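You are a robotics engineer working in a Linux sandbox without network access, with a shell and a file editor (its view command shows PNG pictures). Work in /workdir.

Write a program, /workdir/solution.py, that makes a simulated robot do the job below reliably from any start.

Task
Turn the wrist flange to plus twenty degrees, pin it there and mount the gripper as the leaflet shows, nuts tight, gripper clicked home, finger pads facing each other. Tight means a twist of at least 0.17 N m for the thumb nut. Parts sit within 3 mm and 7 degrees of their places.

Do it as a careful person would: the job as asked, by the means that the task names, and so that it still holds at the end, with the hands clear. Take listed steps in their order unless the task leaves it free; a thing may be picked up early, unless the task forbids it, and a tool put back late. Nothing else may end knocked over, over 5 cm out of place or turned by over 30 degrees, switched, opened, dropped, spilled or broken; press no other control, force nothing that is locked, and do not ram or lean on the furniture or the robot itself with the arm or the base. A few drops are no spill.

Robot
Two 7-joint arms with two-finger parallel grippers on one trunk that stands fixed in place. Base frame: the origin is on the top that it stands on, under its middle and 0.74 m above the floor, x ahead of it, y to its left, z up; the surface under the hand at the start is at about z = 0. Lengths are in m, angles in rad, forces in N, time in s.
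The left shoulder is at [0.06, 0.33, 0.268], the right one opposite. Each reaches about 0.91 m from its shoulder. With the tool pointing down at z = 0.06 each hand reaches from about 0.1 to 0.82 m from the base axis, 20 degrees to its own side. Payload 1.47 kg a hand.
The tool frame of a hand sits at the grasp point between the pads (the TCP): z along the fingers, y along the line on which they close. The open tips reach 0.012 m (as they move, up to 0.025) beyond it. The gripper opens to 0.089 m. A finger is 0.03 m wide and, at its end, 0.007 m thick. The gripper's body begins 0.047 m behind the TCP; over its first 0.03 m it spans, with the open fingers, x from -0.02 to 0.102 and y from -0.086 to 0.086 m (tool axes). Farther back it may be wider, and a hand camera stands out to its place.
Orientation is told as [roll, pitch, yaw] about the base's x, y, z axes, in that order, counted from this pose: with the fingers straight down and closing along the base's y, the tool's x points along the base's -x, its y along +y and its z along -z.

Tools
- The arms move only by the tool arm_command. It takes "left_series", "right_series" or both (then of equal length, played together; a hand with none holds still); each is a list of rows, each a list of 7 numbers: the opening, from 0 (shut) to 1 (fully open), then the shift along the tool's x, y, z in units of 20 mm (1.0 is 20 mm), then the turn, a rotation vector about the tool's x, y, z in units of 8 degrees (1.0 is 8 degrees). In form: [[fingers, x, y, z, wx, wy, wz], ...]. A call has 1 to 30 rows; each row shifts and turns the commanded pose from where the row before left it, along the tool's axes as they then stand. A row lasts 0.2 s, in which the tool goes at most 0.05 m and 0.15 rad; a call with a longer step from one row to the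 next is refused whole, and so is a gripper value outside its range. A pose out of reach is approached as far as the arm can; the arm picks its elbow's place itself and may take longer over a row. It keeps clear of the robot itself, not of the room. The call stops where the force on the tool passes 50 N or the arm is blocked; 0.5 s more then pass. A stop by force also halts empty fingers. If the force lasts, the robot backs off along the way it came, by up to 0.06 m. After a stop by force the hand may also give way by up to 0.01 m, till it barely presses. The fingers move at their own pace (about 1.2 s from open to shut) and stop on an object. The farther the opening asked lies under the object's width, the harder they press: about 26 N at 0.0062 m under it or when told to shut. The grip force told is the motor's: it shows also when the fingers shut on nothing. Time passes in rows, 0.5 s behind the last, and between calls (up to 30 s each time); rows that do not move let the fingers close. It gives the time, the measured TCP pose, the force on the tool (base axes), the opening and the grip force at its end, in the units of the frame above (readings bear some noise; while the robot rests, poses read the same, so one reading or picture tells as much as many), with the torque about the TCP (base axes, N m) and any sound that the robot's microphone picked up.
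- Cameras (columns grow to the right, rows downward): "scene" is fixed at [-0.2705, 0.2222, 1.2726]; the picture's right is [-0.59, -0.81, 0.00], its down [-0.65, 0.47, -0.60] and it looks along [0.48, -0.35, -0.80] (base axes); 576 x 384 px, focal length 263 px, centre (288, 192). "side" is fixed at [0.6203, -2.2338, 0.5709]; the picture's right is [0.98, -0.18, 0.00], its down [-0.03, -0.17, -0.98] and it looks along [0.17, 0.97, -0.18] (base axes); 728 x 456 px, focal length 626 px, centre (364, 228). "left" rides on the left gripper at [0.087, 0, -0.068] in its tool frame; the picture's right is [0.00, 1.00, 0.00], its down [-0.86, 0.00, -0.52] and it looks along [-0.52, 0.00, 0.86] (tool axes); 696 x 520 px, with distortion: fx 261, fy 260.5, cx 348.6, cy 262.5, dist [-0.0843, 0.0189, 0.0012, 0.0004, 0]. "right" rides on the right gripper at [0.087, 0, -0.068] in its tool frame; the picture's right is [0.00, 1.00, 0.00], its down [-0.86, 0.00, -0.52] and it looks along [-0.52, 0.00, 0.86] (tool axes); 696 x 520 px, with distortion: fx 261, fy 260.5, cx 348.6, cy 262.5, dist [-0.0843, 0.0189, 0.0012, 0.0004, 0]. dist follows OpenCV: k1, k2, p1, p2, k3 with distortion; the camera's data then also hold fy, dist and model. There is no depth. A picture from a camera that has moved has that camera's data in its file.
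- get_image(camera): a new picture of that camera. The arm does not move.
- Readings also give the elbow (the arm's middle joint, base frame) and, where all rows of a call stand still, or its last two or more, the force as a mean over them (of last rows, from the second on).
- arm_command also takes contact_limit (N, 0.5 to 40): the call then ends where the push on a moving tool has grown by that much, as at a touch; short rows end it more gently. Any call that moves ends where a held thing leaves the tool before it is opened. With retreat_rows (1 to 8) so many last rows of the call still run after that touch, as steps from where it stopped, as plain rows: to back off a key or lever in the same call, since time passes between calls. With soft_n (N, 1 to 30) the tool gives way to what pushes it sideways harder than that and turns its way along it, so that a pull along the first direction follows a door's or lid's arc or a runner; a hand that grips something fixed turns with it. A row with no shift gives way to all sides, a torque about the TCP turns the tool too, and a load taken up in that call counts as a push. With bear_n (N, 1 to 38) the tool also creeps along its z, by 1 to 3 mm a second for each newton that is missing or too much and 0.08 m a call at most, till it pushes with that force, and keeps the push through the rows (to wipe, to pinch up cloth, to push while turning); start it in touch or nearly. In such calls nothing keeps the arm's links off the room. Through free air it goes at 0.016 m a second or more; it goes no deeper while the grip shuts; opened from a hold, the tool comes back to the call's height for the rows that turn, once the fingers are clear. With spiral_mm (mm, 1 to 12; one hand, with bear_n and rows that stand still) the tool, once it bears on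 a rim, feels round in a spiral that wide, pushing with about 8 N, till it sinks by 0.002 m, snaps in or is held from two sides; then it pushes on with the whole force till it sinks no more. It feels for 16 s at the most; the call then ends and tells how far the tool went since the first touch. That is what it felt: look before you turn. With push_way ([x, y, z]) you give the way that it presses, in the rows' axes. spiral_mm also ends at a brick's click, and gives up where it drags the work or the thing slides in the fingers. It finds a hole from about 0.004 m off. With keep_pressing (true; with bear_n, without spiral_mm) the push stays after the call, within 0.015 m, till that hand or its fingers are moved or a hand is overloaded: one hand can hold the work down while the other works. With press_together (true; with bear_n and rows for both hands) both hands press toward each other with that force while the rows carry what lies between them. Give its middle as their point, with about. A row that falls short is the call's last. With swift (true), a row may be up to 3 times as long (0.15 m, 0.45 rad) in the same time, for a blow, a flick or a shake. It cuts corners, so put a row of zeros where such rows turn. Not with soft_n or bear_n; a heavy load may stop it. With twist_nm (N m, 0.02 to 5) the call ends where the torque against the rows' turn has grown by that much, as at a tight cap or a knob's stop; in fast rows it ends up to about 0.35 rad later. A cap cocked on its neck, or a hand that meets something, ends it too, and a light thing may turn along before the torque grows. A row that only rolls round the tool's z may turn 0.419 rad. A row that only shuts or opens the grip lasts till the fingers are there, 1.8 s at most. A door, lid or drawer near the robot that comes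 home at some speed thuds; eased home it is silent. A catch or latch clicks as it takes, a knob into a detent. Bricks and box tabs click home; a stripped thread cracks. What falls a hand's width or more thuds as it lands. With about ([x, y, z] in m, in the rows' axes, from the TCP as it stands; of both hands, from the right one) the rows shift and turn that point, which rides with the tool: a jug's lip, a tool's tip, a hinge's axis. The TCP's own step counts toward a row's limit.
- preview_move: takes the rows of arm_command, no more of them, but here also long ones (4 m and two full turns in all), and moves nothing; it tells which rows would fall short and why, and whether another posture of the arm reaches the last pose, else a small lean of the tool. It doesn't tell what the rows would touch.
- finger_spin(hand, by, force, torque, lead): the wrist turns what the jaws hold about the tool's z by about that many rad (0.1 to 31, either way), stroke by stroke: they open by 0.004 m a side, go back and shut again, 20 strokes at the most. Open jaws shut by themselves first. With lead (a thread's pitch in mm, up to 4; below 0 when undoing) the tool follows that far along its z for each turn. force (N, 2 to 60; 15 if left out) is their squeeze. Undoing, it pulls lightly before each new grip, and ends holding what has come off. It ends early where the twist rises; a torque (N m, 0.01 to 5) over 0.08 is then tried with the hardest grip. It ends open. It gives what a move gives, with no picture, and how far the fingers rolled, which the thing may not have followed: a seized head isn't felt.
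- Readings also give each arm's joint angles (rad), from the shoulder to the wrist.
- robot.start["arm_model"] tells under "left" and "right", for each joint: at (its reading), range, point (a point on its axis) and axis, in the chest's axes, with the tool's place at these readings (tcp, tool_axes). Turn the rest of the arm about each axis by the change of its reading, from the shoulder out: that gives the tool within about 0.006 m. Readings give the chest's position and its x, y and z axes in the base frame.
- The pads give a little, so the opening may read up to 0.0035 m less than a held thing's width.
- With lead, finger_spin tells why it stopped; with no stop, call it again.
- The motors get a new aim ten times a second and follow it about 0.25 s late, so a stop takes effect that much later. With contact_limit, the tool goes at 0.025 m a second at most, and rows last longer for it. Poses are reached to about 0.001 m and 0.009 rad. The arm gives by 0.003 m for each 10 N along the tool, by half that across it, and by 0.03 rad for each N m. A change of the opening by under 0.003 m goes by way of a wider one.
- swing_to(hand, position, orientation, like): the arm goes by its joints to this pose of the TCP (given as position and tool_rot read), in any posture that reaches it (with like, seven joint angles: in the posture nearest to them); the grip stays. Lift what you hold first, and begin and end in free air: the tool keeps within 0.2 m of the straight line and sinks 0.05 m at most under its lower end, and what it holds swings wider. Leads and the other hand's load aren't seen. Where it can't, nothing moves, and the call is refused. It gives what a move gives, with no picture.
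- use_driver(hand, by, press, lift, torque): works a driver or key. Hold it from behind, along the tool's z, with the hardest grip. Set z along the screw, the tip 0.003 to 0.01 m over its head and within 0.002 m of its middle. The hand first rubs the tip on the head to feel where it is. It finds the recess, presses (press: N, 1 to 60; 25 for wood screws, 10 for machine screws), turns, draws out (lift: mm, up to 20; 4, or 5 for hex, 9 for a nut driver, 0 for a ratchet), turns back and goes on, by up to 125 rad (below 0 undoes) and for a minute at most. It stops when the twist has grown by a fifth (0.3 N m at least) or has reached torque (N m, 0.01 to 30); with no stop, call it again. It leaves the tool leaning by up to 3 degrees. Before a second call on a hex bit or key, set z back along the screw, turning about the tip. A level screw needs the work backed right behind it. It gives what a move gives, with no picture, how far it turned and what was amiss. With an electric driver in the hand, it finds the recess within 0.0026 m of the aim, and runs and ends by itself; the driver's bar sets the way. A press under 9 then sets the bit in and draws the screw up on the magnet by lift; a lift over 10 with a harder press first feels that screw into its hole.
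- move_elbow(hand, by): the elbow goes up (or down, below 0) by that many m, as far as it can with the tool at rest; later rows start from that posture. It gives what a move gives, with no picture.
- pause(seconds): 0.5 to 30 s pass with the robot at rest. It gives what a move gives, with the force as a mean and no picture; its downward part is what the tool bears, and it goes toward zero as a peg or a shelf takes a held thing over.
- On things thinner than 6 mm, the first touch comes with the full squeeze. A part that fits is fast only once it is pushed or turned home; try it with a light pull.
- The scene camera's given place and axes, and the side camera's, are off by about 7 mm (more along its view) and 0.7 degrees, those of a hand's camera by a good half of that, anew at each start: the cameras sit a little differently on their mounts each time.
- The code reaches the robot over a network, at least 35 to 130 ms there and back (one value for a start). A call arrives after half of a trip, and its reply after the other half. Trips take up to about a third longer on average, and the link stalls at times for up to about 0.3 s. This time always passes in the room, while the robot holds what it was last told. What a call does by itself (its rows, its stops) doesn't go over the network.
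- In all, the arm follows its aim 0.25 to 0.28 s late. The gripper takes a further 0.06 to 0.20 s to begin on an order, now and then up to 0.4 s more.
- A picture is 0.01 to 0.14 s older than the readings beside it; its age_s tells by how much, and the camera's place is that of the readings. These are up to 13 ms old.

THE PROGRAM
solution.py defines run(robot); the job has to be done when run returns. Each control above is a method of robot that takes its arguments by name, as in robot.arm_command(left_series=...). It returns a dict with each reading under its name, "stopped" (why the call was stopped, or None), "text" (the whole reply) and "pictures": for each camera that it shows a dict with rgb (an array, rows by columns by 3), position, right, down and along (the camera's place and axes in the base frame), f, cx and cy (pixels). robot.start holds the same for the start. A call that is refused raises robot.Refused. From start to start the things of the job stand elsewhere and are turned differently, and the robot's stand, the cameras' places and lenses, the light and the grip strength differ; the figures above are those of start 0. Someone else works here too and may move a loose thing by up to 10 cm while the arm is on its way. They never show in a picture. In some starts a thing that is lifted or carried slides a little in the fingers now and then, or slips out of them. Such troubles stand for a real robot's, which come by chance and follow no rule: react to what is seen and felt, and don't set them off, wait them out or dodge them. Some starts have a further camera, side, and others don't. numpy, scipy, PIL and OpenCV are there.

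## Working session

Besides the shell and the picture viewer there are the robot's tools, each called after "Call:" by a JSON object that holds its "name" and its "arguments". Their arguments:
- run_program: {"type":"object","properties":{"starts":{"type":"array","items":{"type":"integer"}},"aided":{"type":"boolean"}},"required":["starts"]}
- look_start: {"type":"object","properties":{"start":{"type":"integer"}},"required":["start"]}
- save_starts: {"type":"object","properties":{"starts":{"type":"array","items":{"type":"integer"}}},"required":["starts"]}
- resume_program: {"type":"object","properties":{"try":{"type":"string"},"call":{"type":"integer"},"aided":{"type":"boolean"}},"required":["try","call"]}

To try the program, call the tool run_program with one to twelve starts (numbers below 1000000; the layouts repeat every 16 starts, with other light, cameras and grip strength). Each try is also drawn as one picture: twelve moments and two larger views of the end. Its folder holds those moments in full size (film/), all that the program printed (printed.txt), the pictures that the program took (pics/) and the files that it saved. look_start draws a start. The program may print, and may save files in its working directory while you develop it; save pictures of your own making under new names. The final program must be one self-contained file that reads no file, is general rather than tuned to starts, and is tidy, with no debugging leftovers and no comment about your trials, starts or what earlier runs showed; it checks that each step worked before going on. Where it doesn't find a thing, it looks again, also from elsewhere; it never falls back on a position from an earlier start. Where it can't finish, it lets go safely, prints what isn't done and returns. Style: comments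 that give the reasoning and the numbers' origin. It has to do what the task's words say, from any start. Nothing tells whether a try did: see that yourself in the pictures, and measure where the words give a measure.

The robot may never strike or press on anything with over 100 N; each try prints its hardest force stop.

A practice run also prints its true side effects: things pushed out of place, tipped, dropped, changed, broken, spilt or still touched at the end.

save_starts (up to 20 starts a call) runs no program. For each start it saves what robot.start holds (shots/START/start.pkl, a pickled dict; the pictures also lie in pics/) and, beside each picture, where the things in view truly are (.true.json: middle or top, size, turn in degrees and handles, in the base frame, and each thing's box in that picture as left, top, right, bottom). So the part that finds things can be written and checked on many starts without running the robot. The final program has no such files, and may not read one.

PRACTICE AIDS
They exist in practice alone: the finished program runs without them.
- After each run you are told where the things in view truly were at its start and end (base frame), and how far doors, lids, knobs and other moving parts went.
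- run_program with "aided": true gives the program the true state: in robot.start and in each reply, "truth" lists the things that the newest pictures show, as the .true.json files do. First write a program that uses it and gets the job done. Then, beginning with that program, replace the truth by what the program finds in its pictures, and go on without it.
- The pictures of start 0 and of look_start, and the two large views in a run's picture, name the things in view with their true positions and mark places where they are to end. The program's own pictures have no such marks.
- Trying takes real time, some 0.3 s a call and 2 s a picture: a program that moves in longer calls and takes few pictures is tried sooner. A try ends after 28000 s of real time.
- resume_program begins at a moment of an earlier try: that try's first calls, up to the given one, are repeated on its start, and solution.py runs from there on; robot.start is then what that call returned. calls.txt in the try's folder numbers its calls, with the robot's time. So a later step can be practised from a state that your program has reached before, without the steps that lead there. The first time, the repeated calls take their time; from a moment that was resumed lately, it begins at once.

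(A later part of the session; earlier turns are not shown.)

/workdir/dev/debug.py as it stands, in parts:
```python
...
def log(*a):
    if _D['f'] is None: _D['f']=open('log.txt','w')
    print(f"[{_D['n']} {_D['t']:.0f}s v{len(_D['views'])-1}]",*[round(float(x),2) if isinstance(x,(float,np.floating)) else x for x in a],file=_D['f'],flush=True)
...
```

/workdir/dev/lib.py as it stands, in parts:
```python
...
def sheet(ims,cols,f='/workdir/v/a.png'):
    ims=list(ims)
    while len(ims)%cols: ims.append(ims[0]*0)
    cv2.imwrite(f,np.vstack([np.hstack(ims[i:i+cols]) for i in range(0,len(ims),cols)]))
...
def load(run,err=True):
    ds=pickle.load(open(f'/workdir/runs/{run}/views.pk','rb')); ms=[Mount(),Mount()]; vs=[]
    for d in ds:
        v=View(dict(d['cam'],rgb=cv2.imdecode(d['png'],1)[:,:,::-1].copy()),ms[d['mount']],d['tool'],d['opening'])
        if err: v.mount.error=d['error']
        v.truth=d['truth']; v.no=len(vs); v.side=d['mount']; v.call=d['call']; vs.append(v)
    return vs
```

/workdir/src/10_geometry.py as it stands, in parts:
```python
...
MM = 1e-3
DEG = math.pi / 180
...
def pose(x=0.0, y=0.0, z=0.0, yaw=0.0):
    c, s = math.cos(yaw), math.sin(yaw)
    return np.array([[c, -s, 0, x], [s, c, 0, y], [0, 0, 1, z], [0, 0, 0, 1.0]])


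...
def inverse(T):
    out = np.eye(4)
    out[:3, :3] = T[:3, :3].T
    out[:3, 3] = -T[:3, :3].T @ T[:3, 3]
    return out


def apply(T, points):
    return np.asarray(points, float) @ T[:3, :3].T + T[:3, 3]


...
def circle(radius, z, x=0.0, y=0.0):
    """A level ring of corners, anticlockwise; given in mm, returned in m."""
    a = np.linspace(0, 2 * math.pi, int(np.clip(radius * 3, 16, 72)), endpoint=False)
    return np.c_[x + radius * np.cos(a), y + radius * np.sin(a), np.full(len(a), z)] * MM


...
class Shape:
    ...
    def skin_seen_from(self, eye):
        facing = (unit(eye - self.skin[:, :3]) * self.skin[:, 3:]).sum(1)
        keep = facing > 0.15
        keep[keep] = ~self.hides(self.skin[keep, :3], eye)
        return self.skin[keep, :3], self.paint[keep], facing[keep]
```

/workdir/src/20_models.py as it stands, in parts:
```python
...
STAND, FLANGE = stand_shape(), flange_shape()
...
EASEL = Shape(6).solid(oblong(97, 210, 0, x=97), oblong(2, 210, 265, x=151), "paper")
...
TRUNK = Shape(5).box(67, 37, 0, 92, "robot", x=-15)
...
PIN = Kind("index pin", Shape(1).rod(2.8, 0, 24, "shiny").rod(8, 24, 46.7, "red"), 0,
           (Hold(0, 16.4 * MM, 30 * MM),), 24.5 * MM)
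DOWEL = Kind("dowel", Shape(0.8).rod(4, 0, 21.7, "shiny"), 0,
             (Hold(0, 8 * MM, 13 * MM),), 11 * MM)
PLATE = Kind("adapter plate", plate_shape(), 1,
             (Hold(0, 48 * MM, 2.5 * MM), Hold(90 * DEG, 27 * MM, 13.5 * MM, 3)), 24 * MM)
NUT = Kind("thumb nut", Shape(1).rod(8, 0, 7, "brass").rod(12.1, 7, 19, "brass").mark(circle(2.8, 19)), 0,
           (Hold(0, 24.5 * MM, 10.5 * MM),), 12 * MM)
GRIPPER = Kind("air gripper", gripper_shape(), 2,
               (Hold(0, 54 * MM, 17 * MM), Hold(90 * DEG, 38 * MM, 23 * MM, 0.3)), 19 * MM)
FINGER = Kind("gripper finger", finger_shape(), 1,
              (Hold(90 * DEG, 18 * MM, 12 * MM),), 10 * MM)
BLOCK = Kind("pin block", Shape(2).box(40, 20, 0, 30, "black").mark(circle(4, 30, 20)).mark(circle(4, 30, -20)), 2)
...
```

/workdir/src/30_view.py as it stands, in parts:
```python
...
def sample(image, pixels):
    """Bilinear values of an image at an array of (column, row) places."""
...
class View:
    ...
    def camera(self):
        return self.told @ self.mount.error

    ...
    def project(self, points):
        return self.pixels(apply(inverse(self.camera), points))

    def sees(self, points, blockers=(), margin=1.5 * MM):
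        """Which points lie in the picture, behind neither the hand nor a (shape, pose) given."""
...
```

```bash
cd /workdir; cat runs/010_start5/log.txt | cut -c1-600; grep -h "calib\|real" runs/010_start*/log.txt; ls -la --time-style=full-iso runs/010_start*/log.txt | awk '{print $7,$9}'; python3 - <<'EOF'
import pickle,numpy as np
for s in range(16):
    d=pickle.load(open(f'/workdir/shots/{s}/start.pkl','rb'))
    print(s,d['left_position'],d['left_tool_rot'],d['right_position'],d['right_tool_rot'],d['left_joint angles'][-1],d['right_joint angles'][-1],d['chest position'],np.round(d['arm_model']['left']['joints'][0]['point'],3) if 'joints' in d['arm_model']['left'] else '')
print(d['arm_model']['left'])
EOF
```

```text
[3 11s v1]    > arm_command left hand out of reach, approached as far as the arm can: row 12 (row 12: the arm would meet the robot's body; short by 0.004 m and 0.14 rad)
[3 11s v1] real 9.51 cpu 0.07
[20 34s v10] calib left [-1.93 -2.31  5.45] [ 0.11 -0.04  0.21] [230.7   60.24] 0.04 -0.01 0.81
[39 64s v19] calib right [-0.38 -1.43 -0.53] [0.43 0.   0.17] [230.45  59.96] -0.01 0.14 0.84
[39 64s v19] real 91.1 cpu 2.3
[20 34s v10] calib left [ 4.88 -0.06 -4.14] [ 0.08 -0.26  0.02] [280.19  10.52] 0.13 0.07 0.8
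[39 67s v19] calib right [1.1  0.76 2.07] [ 0.31  0.31 -0.33] [279.91   9.94] 0.45 0.16 0.82
[39 67s v19] real 94.31 cpu 2.43
[20 35s v10] calib left [-1.22  4.42  6.19] [-0.27  0.24  0.27] [230.56 -89.3 ] 0.16 -0.13 0.77
[40 68s v19] calib right [-1.64  5.59  1.66] [ 0.42  0.61 -0.13] [230.04 -89.46] 0.4 0.15 0.83
[40 68s v19] real 95.43 cpu 2.29
[20 36s v10] calib left [ 1.75  2.42 -1.37] [ 0.11  0.32 -0.4 ] [280.47   9.62] 0.16 -0.04 0.79
[39 68s v19] calib right [-0.53  3.62 11.48] [ 0.34 -0.09  0.62] [280.15   9.67] -0.3 0.14 0.81
[39 68s v19] real 96.24 cpu 2.35
[20 37s v10] calib left [-0.78  3.34 -0.37] [-0.38 -0.47  0.11] [280.45 -39.71] -0.1 -0.07 0.84
[39 71s v19] calib right [2.4  2.08 0.67] [-0.03 -0.09 -0.66] [279.98 -40.11] 0.15 0.17 0.83
[39 71s v19] real 98.83 cpu 2.46
[20 35s v10] calib left [-2.06  0.7  -1.7 ] [-0.09 -0.2  -0.29] [230.21  10.47] -0.06 -0.21 0.83
[39 68s v19] calib right [ 0.87  6.37 -4.79] [ 0.36 -0.06  0.25] [230.15  10.14] 0.07 0.13 0.84
[39 68s v19] real 95.63 cpu 2.34
[20 36s v10] calib left [ 0.98  0.35 -6.34] [-0.21  0.07  0.19] [229.56   9.92] 0.14 0.07 0.82
[39 68s v19] calib right [ 0.61  1.89 -3.64] [ 0.28 -0.08  0.03] [230.01   9.86] 0.15 0.12 0.85
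[39 68s v19] real 91.79 cpu 2.58
[3 11s v1] real 9.51 cpu 0.07
[20 34s v10] calib left [-0.96  2.79  1.48] [-0.04 -0.08  0.22] [280.33 109.5 ] -0.36 -0.11 0.79
[39 66s v19] calib right [ 1.6   1.3  -2.25] [ 0.39 -0.03 -0.24] [279.96 110.05] 0.23 0.23 0.77
[39 66s v19] real 90.06 cpu 2.43
[20 34s v10] calib left [ 1.76 -0.62 -6.17] [ 0.63  0.1  -0.41] [230.17 -90.24] 0.07 -0.1 0.82
[40 67s v19] calib right [2.94 1.37 3.32] [ 0.3  -0.06  0.16] [229.91 -90.05] -0.17 0.16 0.84
[40 67s v19] real 96.93 cpu 2.33
[20 34s v10] calib left [-0.43  1.35  6.18] [-0.03 -0.08 -0.46] [229.72   9.47] -0.07 -0.09 0.79
[39 66s v19] calib right [-2.6   3.75 -2.92] [ 0.04 -0.6   0.26] [229.99   9.7 ] 0.02 0.18 0.82
[39 66s v19] real 88.84 cpu 2.51
[20 35s v10] calib left [-2.89  1.62  3.97] [ 0.08 -0.07  0.47] [279.61   9.79] -0.39 -0.05 0.82
[39 67s v19] calib right [ 1.08 -1.95 -4.72] [-0.13  0.48  0.06] [279.94   9.93] 0.11 0.05 0.84
[39 67s v19] real 96.9 cpu 2.7
14:26:14.095920017 runs/010_start1/log.txt
14:25:42.799921422 runs/010_start10/log.txt
14:25:50.075921095 runs/010_start11/log.txt
14:25:22.047922354 runs/010_start12/log.txt
14:25:23.243922300 runs/010_start13/log.txt
14:25:44.343921353 runs/010_start3/log.txt
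14:26:19.235919786 runs/010_start4/log.txt
14:23:54.211523314 runs/010_start5/log.txt
14:26:12.159920104 runs/010_start6/log.txt
14:25:47.359921217 runs/010_start7/log.txt
14:26:14.907919980 runs/010_start8/log.txt
14:25:21.791922366 runs/010_start9/log.txt
0 [0.4272, 0.1779, 0.2894] [0.0, 0.0, 0.0] [0.3613, -0.1514, 0.355] [0.0, 0.0, 0.0] -2.684 -2.442 [-0.0001, -0.0, 0.2681] 
1 [0.3887, 0.298, 0.2841] [0.0, 0.0, 0.0] [0.4468, -0.1205, 0.2802] [0.0, 0.0, 0.0] -2.635 -2.621 [0.0, 0.0001, 0.268] 
2 [0.3442, 0.1865, 0.3423] [0.0, 0.0, 0.0] [0.3815, -0.0886, 0.3785] [0.0, 0.0, 0.0] -2.402 -2.463 [-0.0001, -0.0002, 0.2681] 
3 [0.3673, 0.1358, 0.3173] [0.0, 0.0, 0.0] [0.4075, -0.2194, 0.3126] [0.0, 0.0, -0.002] -2.414 -2.417 [-0.0001, 0.0001, 0.268] 
4 [0.3855, 0.2555, 0.2954] [0.0, -0.002, 0.0] [0.3762, -0.1091, 0.373] [0.0, 0.0, 0.0] -2.335 -2.442 [0.0, 0.0001, 0.2681] 
5 [0.3954, 0.336, 0.3043] [0.0, 0.0, 0.0] [0.4627, -0.0122, 0.3143] [0.0, 0.0, 0.0] -2.827 -2.457 [-0.0001, 0.0, 0.2679] 
6 [0.4104, 0.214, 0.3241] [0.0, 0.0, 0.0] [0.3664, -0.1387, 0.3196] [0.0, 0.0, 0.0] -2.723 -2.407 [-0.0001, -0.0, 0.268] 
7 [0.4624, 0.0203, 0.3629] [0.0, 0.0, 0.0] [0.3215, -0.2238, 0.3666] [0.0, 0.0, 0.0] -2.461 -2.407 [0.0, 0.0001, 0.2684] 
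8 [0.465, 0.2072, 0.2856] [0.0, 0.0, 0.0] [0.355, -0.1651, 0.381] [0.0, 0.0, 0.0] -2.63 -2.403 [0.0001, -0.0, 0.2681] 
9 [0.4007, 0.2312, 0.3144] [0.0, 0.0, 0.0] [0.3695, -0.129, 0.3601] [0.0, 0.0, 0.0] -2.74 -2.433 [0.0001, -0.0001, 0.268] 
10 [0.4103, 0.2913, 0.3638] [0.0, 0.0, 0.0] [0.3806, -0.0928, 0.3315] [0.0, 0.0, 0.0] -2.454 -2.459 [0.0, 0.0, 0.2681] 
11 [0.3764, 0.1086, 0.3275] [0.0, 0.0, 0.0] [0.3805, -0.2636, 0.3193] [0.0, 0.0, 0.0] -2.464 -2.428 [0.0, -0.0002, 0.268] 
12 [0.3792, 0.0981, 0.3105] [0.0, 0.0, 0.0] [0.3694, -0.2787, 0.3153] [-0.002, -0.002, 0.0] -2.459 -2.424 [-0.0, 0.0002, 0.2679] 
13 [0.3893, 0.0428, 0.2832] [0.0, 0.0, 0.0] [0.3602, -0.2909, 0.3205] [-0.002, -0.002, 0.0] -2.442 -2.428 [-0.0002, -0.0001, 0.2681] 
14 [0.482, 0.0874, 0.3041] [0.0, 0.0, 0.0] [0.3449, -0.1856, 0.3361] [0.0, 0.0, 0.0] -2.618 -2.407 [0.0001, 0.0001, 0.2679] 
15 [0.4391, 0.1461, 0.2816] [0.0, 0.0, 0.0] [0.3483, -0.1793, 0.3431] [0.0, 0.0, 0.0] -2.651 -2.41 [0.0001, 0.0, 0.268] 
{'at': [0.69918, -0.19548, -0.22724, 2.08898, -0.04625, 1.24337, -2.65081], 'range': [[-3.05433, 3.05433], [-2.02458, 2.05949], [-3.05433, 3.05433], [-0.05236, 3.15905], [-3.05433, 3.05433], [-1.65806, 3.10669], [-3.05433, 3.05433]], 'point': [[0.06, 0.33, 0.0], [0.06, 0.33, 0.0], [0.0165, 0.3666, 0.2875], [0.0625, 0.3434, 0.2974], [0.3721, 0.1819, 0.2606], [0.3721, 0.1819, 0.2606], [0.4391, 0.146, 0.1636]], 'axis': [[0.0, 0.0, -1.0], [0.6436, 0.7654, 0.0], [0.1486, -0.125, -0.981], [0.4579, 0.8879, -0.0437], [-0.835, 0.4465, 0.3216], [0.4715, 0.8819, 0.0], [0.0, 0.0, 1.0]], 'slides': [False, False, False, False, False, False, False], 'tcp': [0.4391, 0.146, 0.0138], 'tool_axes': [[-1.0, 0.0003, 0.0], [0.0003, 1.0, 0.0], [0.0, 0.0, -1.0]]}
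```

```bash
cd /workdir; cat >> dev/lib.py <<'EOF'
SURVEYS=['009_start0','009_start2']+[f'010_start{i}' for i in (1,3,4,6,7,8,9,10,11,12,13)]
def _T(t): return pose(*t['centre'][:2],t['foot_top_z'][0],t['yaw']*DEG)
def true_scene(v):
    tr=v.truth; stand=pose(*tr['wrist flange'][0]['pivot']); easel=_T(tr['leaflet'][0])@pose(y=-.0975,yaw=90*DEG)
    th=[(k,_T(t)@pose(y=-.0012*(k is FINGER))) for k in (PIN,DOWEL,PLATE,NUT,GRIPPER,FINGER,BLOCK) for t in tr.get(k.name,[])]
    return stand,easel,th
EOF
cat > /tmp/c.py <<'EOF'
exec(open('/workdir/dev/lib.py').read())
import collections
col=collections.defaultdict(list)
gx,gy=np.meshgrid(np.arange(0.0,.5,.01),np.arange(-.5,.5,.01)); G=np.c_[gx.ravel(),gy.ravel(),0*gx.ravel()]
for run in SURVEYS:
    vs=load(run)[:20]; stand,easel,th=true_scene(vs[19]); meds=[]
    for v in vs:
        bl=[(STAND,stand),(FLANGE,stand),(EASEL,easel),(TRUNK,np.eye(4))]
        g=G[v.sees(G)]; med=np.median(sample(v.raw,v.project(g)),0)
        g=G[v.sees(G,bl+[(k.shape,T) for k,T in th],8*MM)]; c=sample(v.raw,v.project(g)); m2=np.median(c,0); meds.append(np.r_[med,m2])
        gain=np.array([110,140,160])/m2
        col['table'].append(c[::5]*gain)
        for k,T in th:
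            p,paint,_=k.shape.skin_seen_from(apply(inverse(T),v.camera[:3,3])); p=apply(T,p)
            s=v.sees(p,bl+[(k2.shape,T2) for k2,T2 in th if T2 is not T])
            c=sample(v.raw,v.project(p[s]))*gain
            for l in set(paint[s]): col[k.name+' '+l].append(c[paint[s]==l])
    meds=np.array(meds); print(run,meds[:,3:].min(0),meds[:,3:].max(0),np.abs(meds[:,:3]-meds[:,3:]).max(0))
ims=[]
for n,c in col.items():
    c=np.concatenate(c); c=c[np.random.permutation(len(c))[:6000]]
    L=np.log(c+15); a=L[:,2]-L[:,0]; b=L[:,1]-(L[:,0]+L[:,2])/2; l=L.mean(1)
    im=np.full((400,400,3),128,np.uint8); im[:,200]=0; im[100]=0;im[200]=255
    for ai,bi,li,ci in zip(a,b,l,c):
        ci=tuple(np.clip(ci[::-1],0,255).tolist())
        cv2.circle(im,(int(200+ai*100),int(100-bi*100)),1,ci,-1); cv2.circle(im,(int(200+ai*100),int(400-(li-2.7)*65)),1,ci,-1)
    cv2.putText(im,n,(3,14),0,.5,(0,255,255)); ims.append(im)
sheet(ims,4)
EOF
python3 /tmp/c.py
```

```text
009_start0 [113.  126.  131.5] [144. 158. 164.] [ 8.  9. 12.]
009_start2 [102. 113. 118.] [152. 168. 172.] [6. 7. 8.]
010_start1 [116. 129. 140.] [140. 168. 196.] [6.5 6.  9.5]
010_start3 [113. 128. 137.] [144. 162. 175.] [ 6.   9.  10.5]
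010_start4 [ 96. 116. 130.] [118. 141. 157.] [6. 3. 7.]
010_start6 [115. 140. 150.] [145. 171. 181.] [4. 4. 5.]
010_start7 [113. 131. 142.] [183. 197. 205.] [ 7.  8. 18.]
010_start8 [111. 123. 130.] [143. 158. 166.] [5.  7.5 9. ]
010_start9 [116. 137. 146.] [153. 177. 187.] [5. 8. 8.]
010_start10 [113. 128. 144.] [147. 168. 190.] [6. 5. 6.]
010_start11 [116. 137. 154.] [152. 172. 191.] [ 6.  4. 10.]
010_start12 [131. 139. 141.] [168. 175. 181.] [14.  8.  6.]
010_start13 [ 95. 119. 142.] [128. 158. 185.] [12. 10.  6.]
```

View /workdir/v/a.png

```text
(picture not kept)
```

```bash
cd /workdir; cat > /tmp/c.py <<'EOF'
exec(open('/workdir/dev/lib.py').read())
gx,gy=np.meshgrid(np.arange(0.1,.45,.01),np.arange(-.5,.5,.01)); G=np.c_[gx.ravel(),gy.ravel(),0*gx.ravel()]
X,Y=np.meshgrid(np.arange(-.08,.62,.003),np.arange(-.56,.56,.003),indexing='ij')
def ramp(x,a,b): return np.clip((x-a)/(b-a),0,1)
ims=[]
for run in SURVEYS[:12]:
    vs=load(run)[:20]; C=[];O=[]
    for v in vs:
        L=np.log(cv2.GaussianBlur(v.raw.astype(np.float32),(0,0),1)+15)
        F=np.dstack([L[...,2]-L[...,0],L[...,1]-(L[...,0]+L[...,2])/2,L.mean(2)])
        f=sample(F,v.project(G[v.sees(G)])); f=f[f[:,0]>np.percentile(f[:,0],75)-.12]; F=F-np.median(f,0)
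        P=np.c_[X.ravel(),Y.ravel(),X.ravel()*0+.013]; px=v.project(P); ok=((px>4)&(px<v.size-5)).all(1)
        c=sample(F,px); o=np.maximum.reduce([ramp(abs(c[:,0]),.08,.2),ramp(abs(c[:,1]),.05,.12),ramp(-c[:,2],.4,.7)]); o[~ok]=np.nan
        O.append(o)
    O=np.array(O); n=np.isfinite(O).sum(0); m=np.nansum(O,0)/(n+.5)
    ims.append(cv2.cvtColor(cv2.resize((m.reshape(X.shape)[::-1,::-1]**2*255).astype(np.uint8),None,fx=1.5,fy=1.5),cv2.COLOR_GRAY2BGR))
sheet(ims,3)
EOF
time python3 /tmp/c.py
```

```text
real	0m17.739s
user	0m26.271s
sys	0m0.721s
```

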